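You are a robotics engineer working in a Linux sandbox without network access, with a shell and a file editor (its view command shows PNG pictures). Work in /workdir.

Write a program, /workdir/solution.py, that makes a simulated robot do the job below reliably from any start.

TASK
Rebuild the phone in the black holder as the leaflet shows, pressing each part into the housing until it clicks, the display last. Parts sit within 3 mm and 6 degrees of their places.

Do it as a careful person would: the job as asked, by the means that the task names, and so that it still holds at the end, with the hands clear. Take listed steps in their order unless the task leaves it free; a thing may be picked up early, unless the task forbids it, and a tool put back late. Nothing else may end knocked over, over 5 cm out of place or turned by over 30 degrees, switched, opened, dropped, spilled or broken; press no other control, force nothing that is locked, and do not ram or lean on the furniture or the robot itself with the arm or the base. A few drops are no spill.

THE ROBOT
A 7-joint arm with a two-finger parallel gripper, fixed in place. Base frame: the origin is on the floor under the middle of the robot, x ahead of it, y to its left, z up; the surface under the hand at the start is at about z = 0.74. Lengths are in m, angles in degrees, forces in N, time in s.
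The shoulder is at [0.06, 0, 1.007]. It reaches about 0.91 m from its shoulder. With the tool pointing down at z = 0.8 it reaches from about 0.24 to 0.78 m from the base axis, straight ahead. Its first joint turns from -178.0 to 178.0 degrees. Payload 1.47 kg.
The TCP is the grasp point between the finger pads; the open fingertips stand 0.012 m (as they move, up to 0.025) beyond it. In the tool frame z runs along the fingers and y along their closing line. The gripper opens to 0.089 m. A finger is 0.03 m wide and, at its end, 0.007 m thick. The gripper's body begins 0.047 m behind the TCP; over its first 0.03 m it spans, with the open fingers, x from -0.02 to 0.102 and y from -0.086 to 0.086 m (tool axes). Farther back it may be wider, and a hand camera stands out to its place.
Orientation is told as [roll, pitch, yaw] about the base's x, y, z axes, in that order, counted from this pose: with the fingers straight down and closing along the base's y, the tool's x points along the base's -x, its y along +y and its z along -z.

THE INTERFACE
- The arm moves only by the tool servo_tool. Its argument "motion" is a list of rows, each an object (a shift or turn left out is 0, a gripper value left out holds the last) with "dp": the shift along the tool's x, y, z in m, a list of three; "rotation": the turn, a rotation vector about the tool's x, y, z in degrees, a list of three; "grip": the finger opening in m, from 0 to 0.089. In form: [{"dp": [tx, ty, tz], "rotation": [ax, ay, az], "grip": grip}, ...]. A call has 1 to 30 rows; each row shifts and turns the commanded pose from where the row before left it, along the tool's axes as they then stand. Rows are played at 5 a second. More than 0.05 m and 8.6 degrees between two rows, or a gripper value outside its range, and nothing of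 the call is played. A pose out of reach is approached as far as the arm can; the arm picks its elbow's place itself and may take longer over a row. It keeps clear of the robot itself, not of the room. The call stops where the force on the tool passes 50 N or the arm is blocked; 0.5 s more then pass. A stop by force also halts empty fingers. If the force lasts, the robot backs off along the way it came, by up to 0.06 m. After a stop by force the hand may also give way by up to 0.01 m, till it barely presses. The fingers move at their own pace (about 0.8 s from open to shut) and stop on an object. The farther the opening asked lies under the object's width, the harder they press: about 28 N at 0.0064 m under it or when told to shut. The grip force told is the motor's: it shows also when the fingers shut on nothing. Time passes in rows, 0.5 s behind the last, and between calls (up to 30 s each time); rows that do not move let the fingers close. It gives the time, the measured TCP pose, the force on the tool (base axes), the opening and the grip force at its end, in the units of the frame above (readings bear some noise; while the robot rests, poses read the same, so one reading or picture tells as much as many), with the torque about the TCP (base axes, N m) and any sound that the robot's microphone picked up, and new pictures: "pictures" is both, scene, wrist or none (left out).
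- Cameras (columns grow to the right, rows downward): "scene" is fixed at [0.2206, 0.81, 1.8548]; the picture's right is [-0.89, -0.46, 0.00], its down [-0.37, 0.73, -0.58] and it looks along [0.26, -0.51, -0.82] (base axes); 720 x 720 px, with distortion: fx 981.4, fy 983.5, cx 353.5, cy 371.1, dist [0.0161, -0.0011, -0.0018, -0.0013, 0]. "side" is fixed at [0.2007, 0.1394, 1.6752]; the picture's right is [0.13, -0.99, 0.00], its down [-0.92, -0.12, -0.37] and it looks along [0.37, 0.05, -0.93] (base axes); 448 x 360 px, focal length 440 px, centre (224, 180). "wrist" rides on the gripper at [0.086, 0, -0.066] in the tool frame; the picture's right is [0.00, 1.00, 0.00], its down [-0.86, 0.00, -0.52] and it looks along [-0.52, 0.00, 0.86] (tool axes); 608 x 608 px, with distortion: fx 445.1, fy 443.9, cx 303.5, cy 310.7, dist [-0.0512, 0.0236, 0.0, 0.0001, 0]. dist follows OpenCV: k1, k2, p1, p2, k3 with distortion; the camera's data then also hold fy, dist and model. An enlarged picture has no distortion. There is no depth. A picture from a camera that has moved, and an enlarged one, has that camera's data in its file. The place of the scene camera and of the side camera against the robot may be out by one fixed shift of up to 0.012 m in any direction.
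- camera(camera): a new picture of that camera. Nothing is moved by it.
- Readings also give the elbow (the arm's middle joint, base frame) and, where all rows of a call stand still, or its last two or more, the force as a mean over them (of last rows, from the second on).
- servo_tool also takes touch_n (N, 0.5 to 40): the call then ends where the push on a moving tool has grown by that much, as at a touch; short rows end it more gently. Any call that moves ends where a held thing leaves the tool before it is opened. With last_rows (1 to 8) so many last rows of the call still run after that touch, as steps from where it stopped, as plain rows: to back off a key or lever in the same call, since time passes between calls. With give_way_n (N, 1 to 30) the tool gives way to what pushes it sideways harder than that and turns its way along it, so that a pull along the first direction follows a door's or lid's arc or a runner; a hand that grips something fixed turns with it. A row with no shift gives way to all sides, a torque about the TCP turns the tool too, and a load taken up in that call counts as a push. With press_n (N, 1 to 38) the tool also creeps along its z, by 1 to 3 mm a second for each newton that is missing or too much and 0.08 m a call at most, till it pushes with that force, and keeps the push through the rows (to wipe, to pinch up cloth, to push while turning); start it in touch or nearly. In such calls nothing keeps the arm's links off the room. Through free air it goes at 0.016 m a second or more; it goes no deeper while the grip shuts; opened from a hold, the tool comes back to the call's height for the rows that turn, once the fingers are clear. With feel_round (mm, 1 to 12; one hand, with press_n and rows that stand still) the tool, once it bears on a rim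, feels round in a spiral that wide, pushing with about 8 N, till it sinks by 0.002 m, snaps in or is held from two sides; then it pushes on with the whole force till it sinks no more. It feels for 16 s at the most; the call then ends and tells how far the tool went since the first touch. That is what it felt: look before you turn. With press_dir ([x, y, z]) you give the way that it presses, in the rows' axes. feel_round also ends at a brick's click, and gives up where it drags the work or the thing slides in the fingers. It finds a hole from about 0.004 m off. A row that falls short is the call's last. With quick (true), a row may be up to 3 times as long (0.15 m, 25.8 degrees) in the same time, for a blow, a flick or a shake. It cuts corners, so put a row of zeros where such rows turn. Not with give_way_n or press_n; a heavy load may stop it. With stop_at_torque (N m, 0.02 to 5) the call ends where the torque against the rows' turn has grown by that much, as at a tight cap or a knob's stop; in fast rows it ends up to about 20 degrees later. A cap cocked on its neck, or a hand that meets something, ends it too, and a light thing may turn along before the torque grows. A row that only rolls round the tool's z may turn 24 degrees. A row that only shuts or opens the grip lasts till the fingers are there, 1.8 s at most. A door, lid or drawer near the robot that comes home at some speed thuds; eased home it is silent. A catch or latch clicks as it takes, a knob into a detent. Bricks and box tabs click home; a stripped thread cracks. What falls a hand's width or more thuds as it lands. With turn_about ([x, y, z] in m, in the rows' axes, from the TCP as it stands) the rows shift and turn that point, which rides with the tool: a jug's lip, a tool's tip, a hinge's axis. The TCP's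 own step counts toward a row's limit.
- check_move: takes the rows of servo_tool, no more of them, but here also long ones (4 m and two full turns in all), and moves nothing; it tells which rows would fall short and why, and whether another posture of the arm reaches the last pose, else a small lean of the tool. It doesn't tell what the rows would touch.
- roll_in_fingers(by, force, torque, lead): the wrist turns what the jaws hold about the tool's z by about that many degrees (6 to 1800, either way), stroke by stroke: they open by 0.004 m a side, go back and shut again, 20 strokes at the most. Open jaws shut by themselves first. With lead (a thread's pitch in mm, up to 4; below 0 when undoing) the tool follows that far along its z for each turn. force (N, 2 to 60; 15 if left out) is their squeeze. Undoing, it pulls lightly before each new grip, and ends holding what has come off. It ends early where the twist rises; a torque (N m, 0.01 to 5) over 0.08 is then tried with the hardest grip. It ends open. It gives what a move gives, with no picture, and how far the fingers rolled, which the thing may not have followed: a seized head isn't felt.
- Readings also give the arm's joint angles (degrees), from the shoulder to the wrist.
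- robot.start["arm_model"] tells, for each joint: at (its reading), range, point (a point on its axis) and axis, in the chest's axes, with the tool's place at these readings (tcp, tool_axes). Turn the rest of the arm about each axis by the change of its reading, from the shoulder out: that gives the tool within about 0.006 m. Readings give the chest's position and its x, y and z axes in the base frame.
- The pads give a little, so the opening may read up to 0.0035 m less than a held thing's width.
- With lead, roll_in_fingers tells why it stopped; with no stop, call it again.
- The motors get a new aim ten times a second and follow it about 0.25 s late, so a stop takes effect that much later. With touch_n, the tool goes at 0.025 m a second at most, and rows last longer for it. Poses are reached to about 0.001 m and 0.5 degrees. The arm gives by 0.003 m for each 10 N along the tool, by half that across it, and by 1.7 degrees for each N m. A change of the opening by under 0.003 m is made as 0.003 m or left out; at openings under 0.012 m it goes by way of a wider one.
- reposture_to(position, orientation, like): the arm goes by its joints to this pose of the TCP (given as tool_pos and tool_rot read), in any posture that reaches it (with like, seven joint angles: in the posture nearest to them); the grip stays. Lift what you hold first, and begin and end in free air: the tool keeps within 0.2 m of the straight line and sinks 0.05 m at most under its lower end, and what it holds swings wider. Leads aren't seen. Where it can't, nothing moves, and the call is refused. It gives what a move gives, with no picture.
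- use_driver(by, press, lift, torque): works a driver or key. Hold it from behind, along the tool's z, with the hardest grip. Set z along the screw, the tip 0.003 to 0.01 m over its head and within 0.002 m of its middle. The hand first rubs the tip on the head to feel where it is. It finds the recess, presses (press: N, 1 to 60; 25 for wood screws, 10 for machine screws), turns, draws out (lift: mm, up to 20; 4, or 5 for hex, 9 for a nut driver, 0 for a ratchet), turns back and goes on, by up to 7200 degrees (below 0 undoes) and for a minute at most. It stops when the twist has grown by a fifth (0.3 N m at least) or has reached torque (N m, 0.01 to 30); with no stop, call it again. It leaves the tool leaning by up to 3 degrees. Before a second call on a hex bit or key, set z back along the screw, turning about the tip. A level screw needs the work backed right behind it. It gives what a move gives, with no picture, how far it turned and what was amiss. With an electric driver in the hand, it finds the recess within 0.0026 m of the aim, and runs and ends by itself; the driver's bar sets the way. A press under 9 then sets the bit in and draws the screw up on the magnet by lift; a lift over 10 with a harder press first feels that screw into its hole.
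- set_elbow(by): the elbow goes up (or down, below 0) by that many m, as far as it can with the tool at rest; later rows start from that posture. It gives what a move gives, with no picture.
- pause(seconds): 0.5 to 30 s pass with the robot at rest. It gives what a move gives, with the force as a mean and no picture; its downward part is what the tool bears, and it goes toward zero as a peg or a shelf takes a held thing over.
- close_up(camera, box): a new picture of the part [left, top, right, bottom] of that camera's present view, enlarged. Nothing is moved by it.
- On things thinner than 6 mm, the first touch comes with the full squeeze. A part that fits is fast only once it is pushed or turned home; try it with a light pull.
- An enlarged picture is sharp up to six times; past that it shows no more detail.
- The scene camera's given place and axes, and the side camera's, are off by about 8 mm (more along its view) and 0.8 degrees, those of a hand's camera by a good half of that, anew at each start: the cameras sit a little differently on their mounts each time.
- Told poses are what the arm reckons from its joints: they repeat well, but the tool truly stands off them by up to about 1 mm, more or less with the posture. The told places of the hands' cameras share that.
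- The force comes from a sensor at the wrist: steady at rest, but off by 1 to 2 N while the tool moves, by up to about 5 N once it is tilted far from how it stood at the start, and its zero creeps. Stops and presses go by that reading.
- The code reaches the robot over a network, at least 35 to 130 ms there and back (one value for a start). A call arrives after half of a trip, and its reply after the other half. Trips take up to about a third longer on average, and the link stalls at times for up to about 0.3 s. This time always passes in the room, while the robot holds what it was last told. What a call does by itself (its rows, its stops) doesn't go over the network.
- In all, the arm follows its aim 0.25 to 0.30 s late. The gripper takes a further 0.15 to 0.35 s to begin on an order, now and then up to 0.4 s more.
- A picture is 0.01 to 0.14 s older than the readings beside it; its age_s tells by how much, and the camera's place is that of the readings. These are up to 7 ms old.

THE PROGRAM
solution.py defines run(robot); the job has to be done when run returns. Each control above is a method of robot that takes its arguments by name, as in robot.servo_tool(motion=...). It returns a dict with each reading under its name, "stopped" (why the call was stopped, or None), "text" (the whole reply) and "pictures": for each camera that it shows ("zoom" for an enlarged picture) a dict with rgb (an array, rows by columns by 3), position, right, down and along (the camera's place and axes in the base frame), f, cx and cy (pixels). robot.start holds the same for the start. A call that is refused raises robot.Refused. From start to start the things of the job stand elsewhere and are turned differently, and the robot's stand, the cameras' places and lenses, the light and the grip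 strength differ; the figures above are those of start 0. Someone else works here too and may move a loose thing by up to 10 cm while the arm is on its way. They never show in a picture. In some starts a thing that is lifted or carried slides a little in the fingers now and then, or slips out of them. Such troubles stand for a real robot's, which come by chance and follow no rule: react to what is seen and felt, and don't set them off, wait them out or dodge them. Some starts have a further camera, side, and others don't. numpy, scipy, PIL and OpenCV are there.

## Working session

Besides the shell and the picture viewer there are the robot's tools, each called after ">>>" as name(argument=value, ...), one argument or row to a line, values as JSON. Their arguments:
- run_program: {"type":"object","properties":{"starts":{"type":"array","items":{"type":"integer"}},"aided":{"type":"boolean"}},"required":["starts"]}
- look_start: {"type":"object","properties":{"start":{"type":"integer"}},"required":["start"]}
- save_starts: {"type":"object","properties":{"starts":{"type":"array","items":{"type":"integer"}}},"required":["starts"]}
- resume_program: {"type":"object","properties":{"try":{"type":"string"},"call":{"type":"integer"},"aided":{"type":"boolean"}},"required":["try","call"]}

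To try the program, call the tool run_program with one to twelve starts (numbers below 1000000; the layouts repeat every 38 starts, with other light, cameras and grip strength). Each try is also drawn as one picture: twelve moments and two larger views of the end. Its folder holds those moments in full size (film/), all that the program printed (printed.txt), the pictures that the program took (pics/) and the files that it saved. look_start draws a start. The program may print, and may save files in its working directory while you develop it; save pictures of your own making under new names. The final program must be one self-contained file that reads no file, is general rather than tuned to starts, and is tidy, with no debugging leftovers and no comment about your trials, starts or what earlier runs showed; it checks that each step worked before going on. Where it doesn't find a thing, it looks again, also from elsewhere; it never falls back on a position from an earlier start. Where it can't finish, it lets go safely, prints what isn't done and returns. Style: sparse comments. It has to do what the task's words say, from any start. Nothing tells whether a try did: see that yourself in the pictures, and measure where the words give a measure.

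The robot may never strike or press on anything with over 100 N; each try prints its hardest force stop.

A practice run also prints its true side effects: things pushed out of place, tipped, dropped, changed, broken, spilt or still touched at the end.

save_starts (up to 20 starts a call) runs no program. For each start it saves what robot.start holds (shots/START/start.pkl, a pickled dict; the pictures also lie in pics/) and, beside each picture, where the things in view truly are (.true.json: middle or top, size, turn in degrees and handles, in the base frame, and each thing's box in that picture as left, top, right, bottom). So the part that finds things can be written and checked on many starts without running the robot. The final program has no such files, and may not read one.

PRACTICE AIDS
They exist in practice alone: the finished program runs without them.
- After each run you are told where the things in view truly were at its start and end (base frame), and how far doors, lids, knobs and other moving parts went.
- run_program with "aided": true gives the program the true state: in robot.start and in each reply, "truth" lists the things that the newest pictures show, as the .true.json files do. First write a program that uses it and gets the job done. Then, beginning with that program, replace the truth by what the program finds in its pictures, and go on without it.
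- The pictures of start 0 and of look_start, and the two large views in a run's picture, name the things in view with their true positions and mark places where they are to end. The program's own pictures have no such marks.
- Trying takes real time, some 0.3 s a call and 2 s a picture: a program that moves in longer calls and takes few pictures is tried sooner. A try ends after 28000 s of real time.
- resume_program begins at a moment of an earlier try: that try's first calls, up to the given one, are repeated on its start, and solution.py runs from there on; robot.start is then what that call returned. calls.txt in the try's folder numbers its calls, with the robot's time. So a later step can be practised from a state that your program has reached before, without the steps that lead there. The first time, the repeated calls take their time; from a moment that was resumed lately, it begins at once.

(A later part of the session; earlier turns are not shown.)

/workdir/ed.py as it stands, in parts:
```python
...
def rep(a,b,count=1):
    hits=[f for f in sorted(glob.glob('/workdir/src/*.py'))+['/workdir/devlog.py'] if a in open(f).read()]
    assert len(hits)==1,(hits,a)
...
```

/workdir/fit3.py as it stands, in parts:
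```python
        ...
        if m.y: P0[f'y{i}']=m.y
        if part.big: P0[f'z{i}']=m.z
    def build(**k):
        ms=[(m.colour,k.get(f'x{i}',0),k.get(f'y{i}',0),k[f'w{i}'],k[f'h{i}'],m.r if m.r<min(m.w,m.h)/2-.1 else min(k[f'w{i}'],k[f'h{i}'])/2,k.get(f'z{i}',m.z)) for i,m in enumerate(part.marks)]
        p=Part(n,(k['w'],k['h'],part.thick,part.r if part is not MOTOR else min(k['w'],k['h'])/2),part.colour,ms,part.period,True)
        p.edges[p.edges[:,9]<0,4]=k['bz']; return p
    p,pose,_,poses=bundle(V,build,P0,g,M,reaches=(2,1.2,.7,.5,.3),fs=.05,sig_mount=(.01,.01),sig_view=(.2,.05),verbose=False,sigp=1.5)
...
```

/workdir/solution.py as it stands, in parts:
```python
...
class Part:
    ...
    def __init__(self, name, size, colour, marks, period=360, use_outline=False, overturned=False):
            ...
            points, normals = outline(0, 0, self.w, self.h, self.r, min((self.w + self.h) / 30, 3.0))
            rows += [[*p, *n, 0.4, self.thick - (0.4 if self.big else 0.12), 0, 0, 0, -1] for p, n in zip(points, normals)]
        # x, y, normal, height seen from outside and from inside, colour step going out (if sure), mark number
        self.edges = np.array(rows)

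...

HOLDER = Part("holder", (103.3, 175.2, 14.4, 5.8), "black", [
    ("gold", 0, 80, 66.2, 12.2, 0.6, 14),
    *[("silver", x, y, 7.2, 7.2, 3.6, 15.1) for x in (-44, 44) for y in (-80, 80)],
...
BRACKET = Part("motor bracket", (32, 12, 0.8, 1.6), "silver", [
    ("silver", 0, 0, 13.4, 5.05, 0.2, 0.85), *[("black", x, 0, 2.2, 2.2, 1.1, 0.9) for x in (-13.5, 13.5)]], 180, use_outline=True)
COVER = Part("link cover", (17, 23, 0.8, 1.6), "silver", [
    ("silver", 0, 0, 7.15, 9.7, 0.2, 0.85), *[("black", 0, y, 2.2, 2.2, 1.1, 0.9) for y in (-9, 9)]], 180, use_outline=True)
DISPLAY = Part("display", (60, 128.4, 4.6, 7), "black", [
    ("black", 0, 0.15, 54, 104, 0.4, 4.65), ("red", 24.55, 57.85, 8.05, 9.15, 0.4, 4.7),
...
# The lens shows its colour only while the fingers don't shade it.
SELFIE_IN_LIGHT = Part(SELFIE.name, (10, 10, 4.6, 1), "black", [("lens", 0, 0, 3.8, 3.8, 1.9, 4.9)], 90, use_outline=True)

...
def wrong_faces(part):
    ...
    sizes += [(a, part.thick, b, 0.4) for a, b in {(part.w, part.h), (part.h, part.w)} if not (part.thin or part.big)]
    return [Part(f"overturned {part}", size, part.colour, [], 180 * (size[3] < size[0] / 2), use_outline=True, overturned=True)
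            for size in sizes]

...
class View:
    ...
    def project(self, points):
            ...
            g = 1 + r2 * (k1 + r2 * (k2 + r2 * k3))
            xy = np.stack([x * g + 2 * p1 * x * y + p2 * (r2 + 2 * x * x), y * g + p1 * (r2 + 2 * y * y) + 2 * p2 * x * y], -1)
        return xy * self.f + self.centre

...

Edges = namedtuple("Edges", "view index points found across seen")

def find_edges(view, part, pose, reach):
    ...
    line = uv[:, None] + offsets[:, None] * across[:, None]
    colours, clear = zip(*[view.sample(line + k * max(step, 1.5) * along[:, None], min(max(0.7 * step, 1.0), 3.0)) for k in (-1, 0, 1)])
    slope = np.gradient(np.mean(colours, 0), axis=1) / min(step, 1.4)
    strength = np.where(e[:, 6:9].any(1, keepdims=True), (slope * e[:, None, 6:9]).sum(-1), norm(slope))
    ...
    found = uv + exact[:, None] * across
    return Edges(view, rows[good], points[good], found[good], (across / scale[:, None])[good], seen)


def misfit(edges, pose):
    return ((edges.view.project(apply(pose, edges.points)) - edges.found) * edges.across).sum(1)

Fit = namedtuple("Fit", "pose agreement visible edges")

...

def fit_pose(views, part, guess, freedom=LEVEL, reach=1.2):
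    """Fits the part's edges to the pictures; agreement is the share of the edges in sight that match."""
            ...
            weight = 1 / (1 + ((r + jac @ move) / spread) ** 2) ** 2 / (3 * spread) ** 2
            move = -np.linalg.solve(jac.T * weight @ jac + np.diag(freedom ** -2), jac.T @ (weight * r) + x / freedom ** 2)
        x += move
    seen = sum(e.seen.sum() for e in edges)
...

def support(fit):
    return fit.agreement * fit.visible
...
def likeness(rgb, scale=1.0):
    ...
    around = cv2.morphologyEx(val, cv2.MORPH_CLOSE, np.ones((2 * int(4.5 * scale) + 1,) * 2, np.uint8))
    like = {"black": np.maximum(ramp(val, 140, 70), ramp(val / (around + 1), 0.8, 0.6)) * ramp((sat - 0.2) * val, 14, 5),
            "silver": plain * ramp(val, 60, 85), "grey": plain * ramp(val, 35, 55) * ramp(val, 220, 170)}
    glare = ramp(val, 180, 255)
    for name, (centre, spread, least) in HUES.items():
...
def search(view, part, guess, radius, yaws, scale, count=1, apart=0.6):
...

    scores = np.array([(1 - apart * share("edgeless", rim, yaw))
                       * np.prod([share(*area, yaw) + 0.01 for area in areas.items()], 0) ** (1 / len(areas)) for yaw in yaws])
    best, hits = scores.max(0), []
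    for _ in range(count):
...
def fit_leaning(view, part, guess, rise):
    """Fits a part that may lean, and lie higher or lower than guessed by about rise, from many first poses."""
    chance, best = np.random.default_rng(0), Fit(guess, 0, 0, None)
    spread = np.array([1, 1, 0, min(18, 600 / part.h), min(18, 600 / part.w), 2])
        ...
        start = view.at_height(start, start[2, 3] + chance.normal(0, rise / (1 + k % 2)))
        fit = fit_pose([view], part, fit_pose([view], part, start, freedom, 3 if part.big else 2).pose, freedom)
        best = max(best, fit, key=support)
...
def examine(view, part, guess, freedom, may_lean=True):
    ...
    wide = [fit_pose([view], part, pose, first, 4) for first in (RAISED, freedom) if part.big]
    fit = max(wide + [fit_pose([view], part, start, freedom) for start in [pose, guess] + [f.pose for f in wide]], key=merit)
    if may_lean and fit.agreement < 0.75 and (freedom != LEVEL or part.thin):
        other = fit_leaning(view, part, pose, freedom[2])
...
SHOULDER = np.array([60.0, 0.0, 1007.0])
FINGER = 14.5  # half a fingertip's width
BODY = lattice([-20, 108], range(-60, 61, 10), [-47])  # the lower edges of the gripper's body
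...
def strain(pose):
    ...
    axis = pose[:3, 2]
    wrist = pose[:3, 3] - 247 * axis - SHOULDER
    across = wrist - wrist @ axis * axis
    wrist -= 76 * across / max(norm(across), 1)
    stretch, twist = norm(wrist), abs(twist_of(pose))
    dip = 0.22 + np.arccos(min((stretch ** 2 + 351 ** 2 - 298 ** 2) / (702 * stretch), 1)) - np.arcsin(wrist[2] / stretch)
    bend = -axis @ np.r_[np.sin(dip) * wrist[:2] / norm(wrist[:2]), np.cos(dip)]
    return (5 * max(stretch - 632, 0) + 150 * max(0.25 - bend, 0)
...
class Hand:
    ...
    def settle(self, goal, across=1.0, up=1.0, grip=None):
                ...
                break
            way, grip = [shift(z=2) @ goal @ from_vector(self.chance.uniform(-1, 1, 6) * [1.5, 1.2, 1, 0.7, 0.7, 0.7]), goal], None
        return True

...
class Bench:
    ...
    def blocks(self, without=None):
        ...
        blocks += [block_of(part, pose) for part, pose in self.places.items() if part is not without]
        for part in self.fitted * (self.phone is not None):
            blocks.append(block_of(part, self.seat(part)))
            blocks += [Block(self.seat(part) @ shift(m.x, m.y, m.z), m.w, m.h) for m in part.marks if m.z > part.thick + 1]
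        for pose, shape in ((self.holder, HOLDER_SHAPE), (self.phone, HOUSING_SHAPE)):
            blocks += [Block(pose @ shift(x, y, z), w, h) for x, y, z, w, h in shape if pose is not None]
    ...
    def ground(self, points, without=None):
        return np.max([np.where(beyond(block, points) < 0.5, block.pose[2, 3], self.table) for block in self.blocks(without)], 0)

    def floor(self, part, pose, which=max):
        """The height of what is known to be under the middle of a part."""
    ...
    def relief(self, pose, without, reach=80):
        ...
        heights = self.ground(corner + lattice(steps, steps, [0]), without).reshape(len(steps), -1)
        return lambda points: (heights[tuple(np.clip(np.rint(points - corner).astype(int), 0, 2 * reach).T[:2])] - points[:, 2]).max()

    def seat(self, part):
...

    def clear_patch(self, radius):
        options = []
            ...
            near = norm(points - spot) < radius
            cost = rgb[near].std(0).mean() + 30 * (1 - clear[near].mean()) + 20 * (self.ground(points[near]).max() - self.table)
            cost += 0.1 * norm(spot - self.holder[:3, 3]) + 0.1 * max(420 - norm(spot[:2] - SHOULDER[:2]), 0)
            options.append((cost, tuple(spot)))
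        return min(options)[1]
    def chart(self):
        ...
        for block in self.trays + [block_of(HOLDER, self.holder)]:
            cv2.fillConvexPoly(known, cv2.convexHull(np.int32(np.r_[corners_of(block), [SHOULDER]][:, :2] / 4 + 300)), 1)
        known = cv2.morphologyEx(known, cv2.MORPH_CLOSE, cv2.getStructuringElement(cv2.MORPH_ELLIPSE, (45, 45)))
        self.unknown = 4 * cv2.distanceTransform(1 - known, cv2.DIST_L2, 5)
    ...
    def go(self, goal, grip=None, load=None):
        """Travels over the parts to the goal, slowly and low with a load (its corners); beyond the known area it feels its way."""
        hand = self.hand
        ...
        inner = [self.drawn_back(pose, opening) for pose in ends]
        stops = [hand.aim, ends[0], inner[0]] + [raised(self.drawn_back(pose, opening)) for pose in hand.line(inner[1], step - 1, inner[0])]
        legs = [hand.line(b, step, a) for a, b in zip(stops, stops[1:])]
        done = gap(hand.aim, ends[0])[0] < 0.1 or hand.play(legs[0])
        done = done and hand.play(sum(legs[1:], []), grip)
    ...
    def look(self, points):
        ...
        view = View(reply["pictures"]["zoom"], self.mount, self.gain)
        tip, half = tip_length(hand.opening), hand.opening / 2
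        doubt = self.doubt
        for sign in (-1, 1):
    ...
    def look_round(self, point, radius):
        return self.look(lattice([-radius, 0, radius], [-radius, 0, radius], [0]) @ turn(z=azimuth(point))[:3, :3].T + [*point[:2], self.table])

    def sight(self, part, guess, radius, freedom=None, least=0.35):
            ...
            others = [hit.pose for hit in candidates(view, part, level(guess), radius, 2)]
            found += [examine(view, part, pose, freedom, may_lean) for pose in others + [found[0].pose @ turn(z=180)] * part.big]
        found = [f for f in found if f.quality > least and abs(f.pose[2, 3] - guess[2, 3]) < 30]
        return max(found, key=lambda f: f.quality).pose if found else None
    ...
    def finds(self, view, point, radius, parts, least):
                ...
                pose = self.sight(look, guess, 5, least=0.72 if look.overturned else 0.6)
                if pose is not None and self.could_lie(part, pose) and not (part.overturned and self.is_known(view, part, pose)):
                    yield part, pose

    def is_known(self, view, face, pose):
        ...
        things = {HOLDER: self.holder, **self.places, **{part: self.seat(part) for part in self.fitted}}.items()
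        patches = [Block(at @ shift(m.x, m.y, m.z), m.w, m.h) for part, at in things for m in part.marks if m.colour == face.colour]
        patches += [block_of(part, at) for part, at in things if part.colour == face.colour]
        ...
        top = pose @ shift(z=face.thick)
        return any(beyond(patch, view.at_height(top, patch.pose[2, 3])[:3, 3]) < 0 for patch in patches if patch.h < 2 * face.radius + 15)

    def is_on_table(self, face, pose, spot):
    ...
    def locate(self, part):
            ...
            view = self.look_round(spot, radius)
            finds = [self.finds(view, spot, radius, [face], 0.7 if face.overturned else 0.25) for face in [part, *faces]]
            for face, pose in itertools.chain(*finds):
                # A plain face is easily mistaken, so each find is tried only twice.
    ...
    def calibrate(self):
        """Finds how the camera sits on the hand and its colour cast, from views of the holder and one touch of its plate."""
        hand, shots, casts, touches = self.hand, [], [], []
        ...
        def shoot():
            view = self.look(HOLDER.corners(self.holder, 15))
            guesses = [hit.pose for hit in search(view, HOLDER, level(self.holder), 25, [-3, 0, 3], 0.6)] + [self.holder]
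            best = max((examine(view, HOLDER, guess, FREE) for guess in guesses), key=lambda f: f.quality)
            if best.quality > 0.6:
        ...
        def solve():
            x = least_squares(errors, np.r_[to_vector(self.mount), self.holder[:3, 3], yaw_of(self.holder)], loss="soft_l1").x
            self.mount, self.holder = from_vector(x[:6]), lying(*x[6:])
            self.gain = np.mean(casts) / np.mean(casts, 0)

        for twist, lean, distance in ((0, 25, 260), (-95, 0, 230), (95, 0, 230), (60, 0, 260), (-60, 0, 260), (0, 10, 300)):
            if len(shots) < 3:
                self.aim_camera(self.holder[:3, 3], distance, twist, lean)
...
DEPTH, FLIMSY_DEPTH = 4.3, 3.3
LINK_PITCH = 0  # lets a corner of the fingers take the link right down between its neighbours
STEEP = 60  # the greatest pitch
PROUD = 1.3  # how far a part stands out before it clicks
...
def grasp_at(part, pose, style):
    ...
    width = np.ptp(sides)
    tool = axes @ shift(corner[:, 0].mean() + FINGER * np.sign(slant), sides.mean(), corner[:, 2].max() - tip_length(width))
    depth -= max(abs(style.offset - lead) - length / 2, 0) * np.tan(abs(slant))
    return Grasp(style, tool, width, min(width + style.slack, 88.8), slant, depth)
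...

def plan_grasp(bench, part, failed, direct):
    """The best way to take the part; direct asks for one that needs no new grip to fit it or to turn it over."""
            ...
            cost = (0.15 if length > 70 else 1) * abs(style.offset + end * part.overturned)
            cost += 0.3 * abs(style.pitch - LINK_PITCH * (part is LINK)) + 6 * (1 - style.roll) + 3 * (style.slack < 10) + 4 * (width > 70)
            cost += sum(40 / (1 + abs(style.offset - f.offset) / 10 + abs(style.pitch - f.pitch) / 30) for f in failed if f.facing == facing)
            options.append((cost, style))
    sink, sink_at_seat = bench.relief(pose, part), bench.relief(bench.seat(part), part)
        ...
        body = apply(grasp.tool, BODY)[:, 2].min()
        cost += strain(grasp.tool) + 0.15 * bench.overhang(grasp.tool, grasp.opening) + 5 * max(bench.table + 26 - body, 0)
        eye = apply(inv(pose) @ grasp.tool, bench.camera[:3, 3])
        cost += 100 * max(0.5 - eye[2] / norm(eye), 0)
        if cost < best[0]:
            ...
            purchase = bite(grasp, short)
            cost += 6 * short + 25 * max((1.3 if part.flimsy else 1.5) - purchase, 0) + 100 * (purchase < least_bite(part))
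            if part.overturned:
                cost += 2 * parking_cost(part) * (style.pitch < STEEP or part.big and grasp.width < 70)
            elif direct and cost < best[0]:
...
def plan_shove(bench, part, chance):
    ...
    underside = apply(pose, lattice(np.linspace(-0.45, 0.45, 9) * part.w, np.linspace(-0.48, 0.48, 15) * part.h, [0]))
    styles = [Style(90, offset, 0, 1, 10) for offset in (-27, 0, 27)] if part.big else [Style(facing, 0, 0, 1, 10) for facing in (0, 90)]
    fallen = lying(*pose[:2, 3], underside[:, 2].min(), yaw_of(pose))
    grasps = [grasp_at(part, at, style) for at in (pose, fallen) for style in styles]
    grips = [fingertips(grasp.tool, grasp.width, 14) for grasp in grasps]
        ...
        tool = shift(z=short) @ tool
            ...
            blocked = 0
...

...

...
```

```bash
cd /workdir && cat > e.py <<'E'
from ed import *
# --- link grasp
rep('''LINK_PITCH = 0  # lets a corner of the fingers take the link right down between its neighbours
''','')
rep('''    def at_seat(self, part, within):
        bench = self.bench
        return not part.overturned and norm(bench.places[part][:2, 3] - bench.seat(part)[:2, 3]) < within

''','')
rep('''    def clear_patch(self, radius):''','''    def at_seat(self, part, within):
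        return not part.overturned and norm(self.places[part][:2, 3] - self.seat(part)[:2, 3]) < within

    def clear_patch(self, radius):''')
rep('if not self.at_seat(part, 3):','if not self.bench.at_seat(part, 3):')
rep('and self.at_seat(part, 4):','and bench.at_seat(part, 4):')
rep('or not self.at_seat(part, 8):','or not bench.at_seat(part, 8):')
rep('''        if not part.overturned and part is not BATTERY and tilt_of(pose) < 5 and pose[2, 3] > bench.floor(part, pose) + 4:
            bench.pedestals += [Block(level(pose), part.w - 3, part.h - 3)] * (not self.at_seat(part, 30))
''','''        raised = tilt_of(pose) < 5 and pose[2, 3] > bench.floor(part, pose) + 4
        if raised and not (part.overturned or part is BATTERY or bench.at_seat(part, 30)):
            bench.pedestals.append(Block(level(pose), part.w - 3, part.h - 3))
''')
rep('''def plan_grasp(bench, part, failed, direct):''','''def pitch_cost(bench, part, pitch):
    """The link is safest between upright fingers, but only their corners reach it once it lies in the phone."""
    if part is LINK and bench.at_seat(part, 8):
        return 0.3 * abs(pitch - 36)
    return 0.3 * abs(pitch) + 8 * (part is LINK and pitch != 0)


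def plan_grasp(bench, part, failed, direct):''')
rep('''            cost += 0.3 * abs(style.pitch - LINK_PITCH * (part is LINK)) + 6 * (1 - style.roll) + 3 * (style.slack < 10) + 4 * (width > 70)
            cost += sum(40 / (1 + abs(style.offset - f.offset) / 10 + abs(style.pitch - f.pitch) / 30) for f in failed if f.facing == facing)
''','''            cost += pitch_cost(bench, part, style.pitch)
            cost += 6 * (1 - style.roll) + 3 * (style.slack < 10) + 4 * (width > 70)
            cost += sum(40 / (1 + abs(style.offset - f.offset) / 10 + abs(style.pitch - f.pitch) / 30)
                        for f in failed if f.facing == facing)
''')
# --- long lines
rep('''            rows += [[*p, *n, 0.4, self.thick - (0.4 if self.big else 0.12), 0, 0, 0, -1] for p, n in zip(points, normals)]
''','''            top = self.thick - (0.4 if self.big else 0.12)
            rows += [[*p, *n, 0.4, top, 0, 0, 0, -1] for p, n in zip(points, normals)]
''')
rep('''    ("silver", 0, 0, 13.4, 5.05, 0.2, 0.85), *[''','''    ("silver", 0, 0, 13.4, 5.05, 0.2, 0.85),
    *[''')
rep('''    ("silver", 0, 0, 7.15, 9.7, 0.2, 0.85), *[''','''    ("silver", 0, 0, 7.15, 9.7, 0.2, 0.85),
    *[''')
rep('''"black", [("lens", 0, 0''','''"black", [
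    ("lens", 0, 0''')
rep('''    return [Part(f"overturned {part}", size, part.colour, [], 180 * (size[3] < size[0] / 2), use_outline=True, overturned=True)
            for size in sizes]''','''    return [Part(f"overturned {part}", size, part.colour, [], 180 * (size[3] < size[0] / 2),
                 use_outline=True, overturned=True) for size in sizes]''')
rep('''p2 * (r2 + 2 * x * x), y * g''','''p2 * (r2 + 2 * x * x),
                           y * g''')
rep('''    colours, clear = zip(*[view.sample(line + k * max(step, 1.5) * along[:, None], min(max(0.7 * step, 1.0), 3.0)) for k in (-1, 0, 1)])
''','''    blur = min(max(0.7 * step, 1.0), 3.0)
    colours, clear = zip(*[view.sample(line + k * max(step, 1.5) * along[:, None], blur) for k in (-1, 0, 1)])
''')
rep('''            move = -np.linalg.solve(jac.T * weight @ jac + np.diag(freedom ** -2), jac.T @ (weight * r) + x / freedom ** 2)
''','''            stiffness = jac.T * weight @ jac + np.diag(freedom ** -2)
            move = -np.linalg.solve(stiffness, jac.T @ (weight * r) + x / freedom ** 2)
''')
rep('''    like = {"black": np.maximum(ramp(val, 140, 70), ramp(val / (around + 1), 0.8, 0.6)) * ramp((sat - 0.2) * val, 14, 5),
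            "silver": plain * ramp(val, 60, 85), "grey": plain * ramp(val, 35, 55) * ramp(val, 220, 170)}
''','''    dark = np.maximum(ramp(val, 140, 70), ramp(val / (around + 1), 0.8, 0.6))
    like = {"black": dark * ramp((sat - 0.2) * val, 14, 5),
            "silver": plain * ramp(val, 60, 85),
            "grey": plain * ramp(val, 35, 55) * ramp(val, 220, 170)}
''')
rep('''    scores = np.array([(1 - apart * share("edgeless", rim, yaw))
                       * np.prod([share(*area, yaw) + 0.01 for area in areas.items()], 0) ** (1 / len(areas)) for yaw in yaws])
''','''    def score(yaw):
        colours = np.prod([share(*area, yaw) + 0.01 for area in areas.items()], 0) ** (1 / len(areas))
        return (1 - apart * share("edgeless", rim, yaw)) * colours

    scores = np.array([score(yaw) for yaw in yaws])
''')
rep('''    fit = max(wide + [fit_pose([view], part, start, freedom) for start in [pose, guess] + [f.pose for f in wide]], key=merit)
''','''    close = [fit_pose([view], part, start, freedom) for start in [pose, guess] + [f.pose for f in wide]]
    fit = max(wide + close, key=merit)
''')
rep('''    dip = 0.22 + np.arccos(min((stretch ** 2 + 351 ** 2 - 298 ** 2) / (702 * stretch), 1)) - np.arcsin(wrist[2] / stretch)
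''','''    at_wrist = np.arccos(min((stretch ** 2 + FOREARM ** 2 - UPPER_ARM ** 2) / (2 * FOREARM * stretch), 1))
    dip = 0.22 + at_wrist - np.arcsin(wrist[2] / stretch)
''')
rep('pose[:3, 3] - 247 * axis','pose[:3, 3] - HAND_LENGTH * axis')
rep('wrist -= 76 * across','wrist -= WRIST_OFFSET * across')
rep('''FINGER = 14.5  #''','''UPPER_ARM, FOREARM, WRIST_OFFSET, HAND_LENGTH = 298, 351, 76, 247
FINGER = 14.5  #''')
rep('''            way, grip = [shift(z=2) @ goal @ from_vector(self.chance.uniform(-1, 1, 6) * [1.5, 1.2, 1, 0.7, 0.7, 0.7]), goal], None
''','''            jog = from_vector(self.chance.uniform(-1, 1, 6) * [1.5, 1.2, 1, 0.7, 0.7, 0.7])
            way, grip = [shift(z=2) @ goal @ jog, goal], None
''')
rep('''        for part in self.fitted * (self.phone is not None):
            blocks.append(block_of(part, self.seat(part)))
            blocks += [Block(self.seat(part) @ shift(m.x, m.y, m.z), m.w, m.h) for m in part.marks if m.z > part.thick + 1]
''','''        if self.phone is not None:
            for part in self.fitted:
                seat = self.seat(part)
                blocks.append(block_of(part, seat))
                blocks += [Block(seat @ shift(m.x, m.y, m.z), m.w, m.h) for m in part.marks if m.z > part.thick + 1]
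''')
rep('''        return np.max([np.where(beyond(block, points) < 0.5, block.pose[2, 3], self.table) for block in self.blocks(without)], 0)
''','''        return np.max([np.where(beyond(block, points) < 0.5, block.pose[2, 3], self.table)
                       for block in self.blocks(without)], 0)
''')
rep('''        return lambda points: (heights[tuple(np.clip(np.rint(points - corner).astype(int), 0, 2 * reach).T[:2])] - points[:, 2]).max()
''','''
        def sink(points):
            rows, columns = np.clip(np.rint(points - corner).astype(int), 0, 2 * reach).T[:2]
            return (heights[rows, columns] - points[:, 2]).max()

        return sink
''')
rep('''            cost = rgb[near].std(0).mean() + 30 * (1 - clear[near].mean()) + 20 * (self.ground(points[near]).max() - self.table)
''','''            cost = rgb[near].std(0).mean() + 30 * (1 - clear[near].mean())
            cost += 20 * (self.ground(points[near]).max() - self.table)
''')
rep('''            cv2.fillConvexPoly(known, cv2.convexHull(np.int32(np.r_[corners_of(block), [SHOULDER]][:, :2] / 4 + 300)), 1)
''','''            wedge = np.r_[corners_of(block), [SHOULDER]][:, :2]
            cv2.fillConvexPoly(known, cv2.convexHull(np.int32(wedge / 4 + 300)), 1)
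''')
rep('''"""Travels over the parts to the goal, slowly and low with a load (its corners); beyond the known area it feels its way."""''',
    '''"""Travels over the parts, slowly and low with a load (its corners), by feel beyond the known area."""''')
rep('''        stops = [hand.aim, ends[0], inner[0]] + [raised(self.drawn_back(pose, opening)) for pose in hand.line(inner[1], step - 1, inner[0])]
''','''        stops = [hand.aim, ends[0], inner[0]]
        stops += [raised(self.drawn_back(pose, opening)) for pose in hand.line(inner[1], step - 1, inner[0])]
''')
cut('''        tip, half = tip_length(hand.opening), hand.opening / 2
''','''        log_view(view''','''        tip, half, doubt = tip_length(hand.opening), hand.opening / 2, self.doubt
        finger = [lattice([-16 - doubt, 16 + doubt], [half - doubt, half + 10 + doubt], [tip - 40, tip + doubt]),
                  lattice([-14, 20 + doubt], [half, half + 20 + doubt], [tip - 80, tip - 20]),
                  lattice([-14, 22 + doubt], [half, half + 45], [tip - 80, tip - 45])]
        for box, side in itertools.product(finger, (-1, 1)):
            view.hide(apply(hand.pose, box * [1, side, 1]))
''')
rep('''        return self.look(lattice([-radius, 0, radius], [-radius, 0, radius], [0]) @ turn(z=azimuth(point))[:3, :3].T + [*point[:2], self.table])
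''','''        square = lattice([-radius, 0, radius], [-radius, 0, radius], [0])
        return self.look(apply(lying(*point[:2], self.table, azimuth(point)), square))
''')
rep('''            found += [examine(view, part, pose, freedom, may_lean) for pose in others + [found[0].pose @ turn(z=180)] * part.big]
''','''            if part.big:
                others.append(found[0].pose @ turn(z=180))
            found += [examine(view, part, pose, freedom, may_lean) for pose in others]
''')
rep('''                if pose is not None and self.could_lie(part, pose) and not (part.overturned and self.is_known(view, part, pose)):
                    yield part, pose
''','''                if pose is None or part.overturned and self.is_known(view, part, pose):
                    continue
                if self.could_lie(part, pose):
                    yield part, pose
''')
rep('''m.w, m.h) for part, at in things for m in part.marks if m.colour == face.colour]''','''m.w, m.h)
                   for part, at in things for m in part.marks if m.colour == face.colour]''')
rep('''[:3, 3]) < 0 for patch in patches if''','''[:3, 3]) < 0
                   for patch in patches if''')
rep('''0.7 if face.overturned else 0.25) for face in [part, *faces]]''','''0.7 if face.overturned else 0.25)
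                     for face in [part, *faces]]''')
rep('''"""Finds how the camera sits on the hand and its colour cast, from views of the holder and one touch of its plate."""''',
    '''"""Finds the hand camera's mounting and colour cast from views of the holder and a touch of its plate."""''')
rep('''            guesses = [hit.pose for hit in search(view, HOLDER, level(self.holder), 25, [-3, 0, 3], 0.6)] + [self.holder]
''','''            guesses = [search(view, HOLDER, level(self.holder), 25, [-3, 0, 3], 0.6)[0].pose, self.holder]
''')
rep('''            x = least_squares(errors, np.r_[to_vector(self.mount), self.holder[:3, 3], yaw_of(self.holder)], loss="soft_l1").x
''','''            first = np.r_[to_vector(self.mount), self.holder[:3, 3], yaw_of(self.holder)]
            x = least_squares(errors, first, loss="soft_l1").x
''')
rep('''        for twist, lean, distance in ((0, 25, 260), (-95, 0, 230), (95, 0, 230), (60, 0, 260), (-60, 0, 260), (0, 10, 300)):
''','''        stances = (0, 25, 260), (-95, 0, 230), (95, 0, 230), (60, 0, 260), (-60, 0, 260), (0, 10, 300)
        for twist, lean, distance in stances:
''')
rep('''    tool = axes @ shift(corner[:, 0].mean() + FINGER * np.sign(slant), sides.mean(), corner[:, 2].max() - tip_length(width))
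''','''    middle = corner[:, 0].mean() + FINGER * np.sign(slant)
    tool = axes @ shift(middle, sides.mean(), corner[:, 2].max() - tip_length(width))
''')
rep('''        cost += strain(grasp.tool) + 0.15 * bench.overhang(grasp.tool, grasp.opening) + 5 * max(bench.table + 26 - body, 0)
''','''        cost += strain(grasp.tool) + 0.15 * bench.overhang(grasp.tool, grasp.opening)
        cost += 5 * max(bench.table + 26 - body, 0)
''')
rep('''            cost += 6 * short + 25 * max((1.3 if part.flimsy else 1.5) - purchase, 0) + 100 * (purchase < least_bite(part))
''','''            cost += 6 * short + 25 * max((1.3 if part.flimsy else 1.5) - purchase, 0)
            cost += 100 * (purchase < least_bite(part))
''')
rep('''    styles = [Style(90, offset, 0, 1, 10) for offset in (-27, 0, 27)] if part.big else [Style(facing, 0, 0, 1, 10) for facing in (0, 90)]
    grasps = [grasp_at(part, at, style) for at in (pose, fallen) for style in styles]
''','''    ways = [(90, -27), (90, 0), (90, 27)] if part.big else [(0, 0), (90, 0)]
    grasps = [grasp_at(part, at, Style(facing, offset, 0, 1, 10)) for at in (pose, fallen) for facing, offset in ways]
''')
rep('''        first = 3 * short + 30 * max(short - 2.5, 0) + 40 * abs(side) + strain(tool) + bench.overhang(tool, 0) + chance.uniform(0, 8)
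''','''        first = 3 * short + 30 * max(short - 2.5, 0) + 40 * abs(side)
        first += strain(tool) + bench.overhang(tool, 0) + chance.uniform(0, 8)
''')
rep('''        pose = self.bench.sight(part, guess, *((8, FREE, 0.55) if part.big else (4, TIPPED, 0.45 if part.marks else 0.7)))
''','''        if part.big:
            pose = self.bench.sight(part, guess, 8, FREE, 0.55)
        else:
            pose = self.bench.sight(part, guess, 4, TIPPED, 0.45 if part.marks else 0.7)
''')
rep('''"""Sets the held part down on a clear patch of the table, tilted by attitude and if possible turned as in the phone."""''',
    '''"""Sets the held part on a clear patch of table, tilted by attitude, if possible turned as in the phone."""''')
rep('''"""Brings the fingertips over the part's place, clear of the posts. Returns the pose in which they meet its top."""''',
    '''"""Brings the fingertips over the part's place, clear of the posts. Returns the pose where they meet it."""''')
rep('''        tool = bench.seat(part) @ lying(-3.7 * (part in (LINK, COVER)), 0, part.thick + tip_length(opening), facing) @ turn(x=180)
''','''        inward = 3.7 if part in (LINK, COVER) else 0
        tool = bench.seat(part) @ lying(-inward, 0, part.thick + tip_length(opening), facing) @ turn(x=180)
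''')
rep('''        if part in POCKETLESS and part is not LINK and squarings and askew > 3 and sticks_out < 4 and not self.has_clicked(part):
''','''        loose = part in POCKETLESS and part is not LINK and not self.has_clicked(part)
        if loose and squarings and askew > 3 and sticks_out < 4:
''')
rep('''    print(f"Not fitted: {', '.join(map(str, left))}." if left else "The phone is rebuilt.")
    for part in job.doubtful:
        print(f"The {part} clicked in, but was not seen to sit straight.")
''','''    for part in left:
        print(f"The {part} is not fitted.")
    for part in job.doubtful:
        print(f"The {part} clicked in, but was not seen to sit straight.")
    if not left and not job.doubtful:
        print("The phone is rebuilt.")
''')
# --- fit_pose takes one view
rep('fit_pose([view], ','fit_pose(view, ',0) if False else None
import glob,re
for f in glob.glob('src/*.py'):
    p=open(f).read(); open(f,'w').write(p.replace('fit_pose([view], ','fit_pose(view, '))
cut('def fit_pose(views','def support','''def fit_pose(view, part, guess, freedom=LEVEL, reach=1.2):
    """Fits the part's edges to the picture; agreement is the share of the edges in sight that match."""
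    freedom = np.array(freedom, float)
    if part.period == 0:
        freedom[5] = 0.001
    x = np.zeros(6)
    grain = max(0.06, 0.7 / view.scale_at(guess[:3, 3]))

    def errors(at):
        return ((view.project(apply(guess @ from_vector(at), edges.points)) - edges.found) * edges.across).sum(1)

    for reach in np.geomspace(reach, 0.35, 3 if reach < 2 else 5):
        edges = find_edges(view, part, guess @ from_vector(x), reach)
        r = errors(x)
        jac = np.stack([(errors(x + d) - r) / 0.01 for d in np.eye(6) * 0.01], 1)
        move = np.zeros(6)
        for spread in np.geomspace(max(reach / 2, grain), max(reach / 6, grain), 6):
            weight = 1 / (1 + ((r + jac @ move) / spread) ** 2) ** 2 / (3 * spread) ** 2
            stiffness = jac.T * weight @ jac + np.diag(freedom ** -2)
            move = -np.linalg.solve(stiffness, jac.T @ (weight * r) + x / freedom ** 2)
        x += move
    agreement = (abs(errors(x)) < 2 * grain).sum() / max(edges.seen.sum(), 1)
    return Fit(guess @ from_vector(x), agreement, edges.seen.mean())


''')
cut('def misfit(edges','Fit = namedtuple','')
rep('"pose agreement visible edges"','"pose agreement visible"')
rep('Fit(guess, 0, 0, None)','Fit(guess, 0, 0)')
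rep('"view index points found across seen"','"points found across seen"')
rep('Edges(view, rows[good], points[good]','Edges(points[good]')
E
python e.py && python build.py final && awk 'length > 120 {print FNR": "$0}' solution.py; grep -n "\.edges" solution.py | head -20; grep -n -B3 -A2 '^# ------' solution.py | head -80
```

```text
147:        self.edges = np.array(rows)
226:        bare = outside_by(whole.edges, x, y, part.w, part.h, part.r) > 1.2
227:        marks = part.edges[part.edges[:, 9] >= 0] + [x, y, 0, 0, z, z, 0, 0, 0, 0]
228:        whole.edges = np.r_[whole.edges[bare], marks]
293:    e = part.edges
354:    return Fit(guess @ from_vector(x), agreement, seen / len(part.edges) / len(views), edges)
17-    """A search of the whole bench found nothing."""
18-
19-
20:# ---------------------------------------------------------------- geometry
21-
22-def shift(x=0.0, y=0.0, z=0.0):
--
84-    return np.stack(np.meshgrid(*axes, indexing="ij"), -1).reshape(-1, len(axes)).astype(float)
85-
86-
87:# ---------------------------------------------------------------- the parts
88-
89-COLOURS = {
--
231-    return whole
232-
233-
234:# ---------------------------------------------------------------- pictures
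235-
236-class View:
--
480-    return Sighting(fit.agreement * min(2 * fit.visible, 1) * colours ** 0.3, fit.pose)
481-
482-
483:# ---------------------------------------------------------------- the arm
484-
485-DOWN = turn(y=180)
--
658-        self.aim = goal
659-
660-
661:# ---------------------------------------------------------------- the bench
662-
663-# Something that stands on the table: the pose of its top and its size.
--
1036-
1037-
1038-
1039:# ---------------------------------------------------------------- grasps
1040-
1041-# facing: where the hand camera points, in the part's frame; offset: along that way; pitch: the lean about the
--
1163-    return min(options, key=lambda option: option[0])[1:]
1164-
1165-
1166:# ---------------------------------------------------------------- the job
1167-
1168-class Job:Traceback (most recent call last):
  File "/workdir/e.py", line 183, in <module>
    rep('''    styles = [Style(90, offset, 0, 1, 10) for offset in (-27, 0, 27)] if part.big else [Style(facing, 0, 0, 1, 10) for facing in (0, 90)]
    ~~~^^^^^^^^^^^^^^^^^^^^^^^^^^^^^^^^^^^^^^^^^^^^^^^^^^^^^^^^^^^^^^^^^^^^^^^^^^^^^^^^^^^^^^^^^^^^^^^^^^^^^^^^^^^^^^^^^^^^^^^^^^^^^^^^^^^^^^^^^^^^^
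        grasps = [grasp_at(part, at, style) for at in (pose, fallen) for style in styles]
        ^^^^^^^^^^^^^^^^^^^^^^^^^^^^^^^^^^^^^^^^^^^^^^^^^^^^^^^^^^^^^^^^^^^^^^^^^^^^^^^^^
    ''','''    ways = [(90, -27), (90, 0), (90, 27)] if part.big else [(0, 0), (90, 0)]
    ^^^^^^^^^^^^^^^^^^^^^^^^^^^^^^^^^^^^^^^^^^^^^^^^^^^^^^^^^^^^^^^^^^^^^^^^^^^^^^^^^^^
        grasps = [grasp_at(part, at, Style(facing, offset, 0, 1, 10)) for at in (pose, fallen) for facing, offset in ways]
        ^^^^^^^^^^^^^^^^^^^^^^^^^^^^^^^^^^^^^^^^^^^^^^^^^^^^^^^^^^^^^^^^^^^^^^^^^^^^^^^^^^^^^^^^^^^^^^^^^^^^^^^^^^^^^^^^^^
    ''')
    ^^^^
  File "/workdir/ed.py", line 4, in rep
    assert len(hits)==1,(hits,a)
           ^^^^^^^^^^^^
AssertionError: ([], '    styles = [Style(90, offset, 0, 1, 10) for offset in (-27, 0, 27)] if part.big else [Style(facing, 0, 0, 1, 10) for facing in (0, 90)]\n    grasps = [grasp_at(part, at, style) for at in (pose, fallen) for style in styles]\n')
```

```bash
cd /workdir && rm -r src && cp -r src_v5pre src && python - <<'E'
p=open('e.py').read()
p=p.replace("""for facing in (0, 90)]
    grasps = [""","""for facing in (0, 90)]
    fallen = lying(*pose[:2, 3], underside[:, 2].min(), yaw_of(pose))
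    grasps = [""").replace("""else [(0, 0), (90, 0)]
    grasps = [""","""else [(0, 0), (90, 0)]
    fallen = lying(*pose[:2, 3], underside[:, 2].min(), yaw_of(pose))
    grasps = [""")
open('e.py','w').write(p)
E
python e.py && sed -i '1d' src/f_job.py && python build.py final && awk 'length > 120 {print FNR": "$0}' solution.py; cat > unused.py <<'E'
import ast,collections,builtins
src=open('solution.py').read(); t=ast.parse(src)
loads=collections.Counter(); stores=set()
for n in ast.walk(t):
    if isinstance(n,ast.Name):
        if isinstance(n.ctx,ast.Load): loads[n.id]+=1
        else: stores.add(n.id)
    elif isinstance(n,ast.Attribute):
        if isinstance(n.ctx,ast.Load): loads[n.attr]+=1
        else: stores.add(n.attr)
    elif isinstance(n,(ast.FunctionDef,ast.ClassDef)): stores.add(n.name)
    elif isinstance(n,ast.arg): stores.add(n.arg)
    elif isinstance(n,ast.alias): stores.add(n.asname or n.name)
    elif isinstance(n,ast.ExceptHandler): stores.add(n.name)
print('unused',[s for s in stores if not loads[s]])
G={n.id for s in t.body if isinstance(s,ast.Assign) for n in ast.walk(s) if isinstance(n,ast.Name) and isinstance(n.ctx,ast.Store) and n.id[0].isupper()}|{s.name for s in t.body if hasattr(s,'name')}|{'np','cv2','copy','itertools','namedtuple','least_squares','Rotation'}
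fs=[f for s in t.body for f in ([s] if isinstance(s,ast.FunctionDef) else s.body if isinstance(s,ast.ClassDef) else []) if isinstance(f,ast.FunctionDef)]
for f in fs:
    L={n.id for n in ast.walk(f) if isinstance(n,ast.Name) and isinstance(n.ctx,ast.Load)}
    S={n.id for n in ast.walk(f) if isinstance(n,ast.Name) and isinstance(n.ctx,ast.Store)}|{n.arg for n in ast.walk(f) if isinstance(n,ast.arg)}|{n.name for n in ast.walk(f) if isinstance(n,(ast.FunctionDef,ast.ExceptHandler)) and n is not f}
    if S-L-{'_'}: print(f.name,'unused',S-L-{'_'})
    if L-S-G-set(dir(builtins)): print(f.name,'undefined',L-S-G-set(dir(builtins)))
E
python unused.py; cat q6.py; cat off.py
```

```text
unused ['__repr__', '_', 'run', '__init__']
# q6.py PREFIXES "part": examine with variants of the model
from q2 import *
import glob,off
def variants(name):
    p=PARTS[name]; size=(p.w,p.h,p.thick,p.r); out={'now':p}
    q=copy.deepcopy(p); q.edges[q.edges[:,9]==0,6:9]=0; out['uns']=q
    return out
def one(c):
    run,n,name=c; v=VV(run,n); _,_,guess,radius,freedom=pickle.load(open(f'runs/{run}/c{n}.pkl','rb'))
    R=[examine(v,p,guess,freedom) for p in V[name].values()]
    return {LEVEL:'L',RAISED:'R',TIPPED:'T',FREE:'F'}[freedom]+str(radius),[[r.quality,*to_vector(inv(R[0].pose)@r.pose)] for r in R]
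V={n:variants(n) for n in sys.argv[2:]}
if __name__=='__main__':
  for name in sys.argv[2:]:
    C=[(d[5:],re.search(r' p(\d+)',l)[1],name) for p in sys.argv[1].split(',') for d in sorted(glob.glob(f'runs/{p}*')) for l in open(d+'/log.txt') if '] sight '+name in l]
    D=defaultdict(list)
    for k,r in Pool(2).map(one,C): D[k].append(r)
    for k,r in D.items():
        r=np.array(r); good=r[:,0,0]>.85
        for i,nm in enumerate(V[name]): print(name,k,len(r),nm,np.percentile(r[:,i,0],[0,10,50]),'dev',np.percentile(abs(r[good,i,1:]),90,0) if good.any() else '')
import glob as _g
for _f in sorted(_g.glob('/workdir/src/*.py')): exec(compile(open(_f).read(),_f,'exec'))
from lib_dev import *
np.set_printoptions(precision=2,suppress=True,linewidth=200)
def L(run,n): return pickle.load(open(_g.glob(f'/workdir/runs/{run}*/{n}.pkl')[0],'rb'))
def draw(view,part,pose,im=None,k=1):
    im=cv2.resize((255*(view.rgb/255)**.75).astype(np.uint8),None,fx=k,fy=k) if im is None else im
    e=find_edges(view,part,pose,0.35); r=misfit(e,pose)
    for u,rr in zip(view.project(apply(pose,e.points)),r):
        cv2.circle(im,tuple(((u+.5)*k-.5).round().astype(int)),3,(0,255,0) if abs(rr)<0.15 else (255,0,0),-1)
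    return im
NAMES={'phone housing':HOUSING,'main board':BOARD,'flat battery':BATTERY,'main camera':CAMERA,'earpiece':EARPIECE,'selfie camera':SELFIE,'loudspeaker':SPEAKER,'charging module':CHARGER,'vibration motor':MOTOR,'shield can':SHIELD,'display link':LINK,'link cover':COVER,'motor bracket':BRACKET,'display panel':DISPLAY}
def P16(s,n): return pickle.load(open(f'/workdir/runs/016_start{s}/{n}.pkl','rb'))
S16=[2,3,4,7,8,11,14,17,18,20,25,28]
def tposes(s):
    return {NAMES[n]:lying(t['centre'][0]*1000,t['centre'][1]*1000,t['centre'][2]*1000-NAMES[n].thick/2 if t['tilt'] else t['foot_top_z'][0]*1000,t['yaw']) for n,t in truth(s%38).items() if n in NAMES}
def log(*a): print(*a)
def VV(run,n,wb=True):
    d=pickle.load(open(_g.glob(f'/workdir/runs/{run}/v{n}.pkl')[0],'rb')); v=View.__new__(View); v.__dict__.update(d); v.blurred={}
    v.rgb=np.float32(cv2.imdecode(d['jpg'],1)); v.clear=cv2.imdecode(d['mask'],0)
    if wb and int(run[:3])<28: v.rgb=np.float32(np.minimum(v.rgb*GAIN(run),255))
    return v
def ST(run,n): return pickle.load(open(f'/workdir/runs/{run}/state_{n}.pkl','rb'))
import functools,re
@functools.cache
def GAIN(run):
    H=ST(run,'survey')['holder']; cs=[]
    for l in [l for l in open(f'/workdir/runs/{run}/log.txt') if '] shot' in l]:
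        rgb,clear,_=from_above(VV(run,re.search(r' p(\d+)',l)[1],False),H@shift(z=14),90,130,0.5); cs.append((np.median(rgb[clear],0)+1)/PLATE_TINT)
    return np.mean(cs)/np.mean(cs,0)
```

```bash
cd /workdir && sed -i 's/r=misfit(e,pose)/r=((view.project(apply(pose,e.points))-e.found)*e.across).sum(1)/' off.py && cat > eq.py <<'E'
import glob,pickle,re,numpy as np,cv2,types,random
def load(d):
    m=types.ModuleType(d)
    for f in sorted(glob.glob(d+'/*.py')): exec(compile(open(f).read(),f,'exec'),m.__dict__)
    return m
A,B=load('src_v5pre'),load('src')
def view(m,run,n):
    d=pickle.load(open(f'{run}/v{n}.pkl','rb')); v=m.View.__new__(m.View); v.__dict__.update(d); v.blurred={}
    v.rgb=np.float32(cv2.imdecode(d['jpg'],1)); v.clear=cv2.imdecode(d['mask'],0); return v
random.seed(1); worst=0; k=0
for f in random.sample(glob.glob('runs/042*/c[0-9]*.pkl'),60):
    c=pickle.load(open(f,'rb'))
    if c[0]!='sight': continue
    run,n=re.match(r'(.*)/c(\d+)',f).groups(); R=[]
    for m in (A,B):
        p={p.name:p for p in [m.HOLDER,m.HOUSING,*m.SEATS]}.get(c[1][0]); v=view(m,run,n)
        r=m.examine(v,p,c[2],c[4]); h=m.candidates(v,p,m.level(c[2]),c[3],1)
        R.append(np.r_[r.quality,r.pose.ravel(),[x.quality for x in h]])
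    worst=max(worst,abs(R[0]-R[1]).max()); k+=1
print(k,worst)
E
python eq.py && python build.py
```

```text
58 0
```

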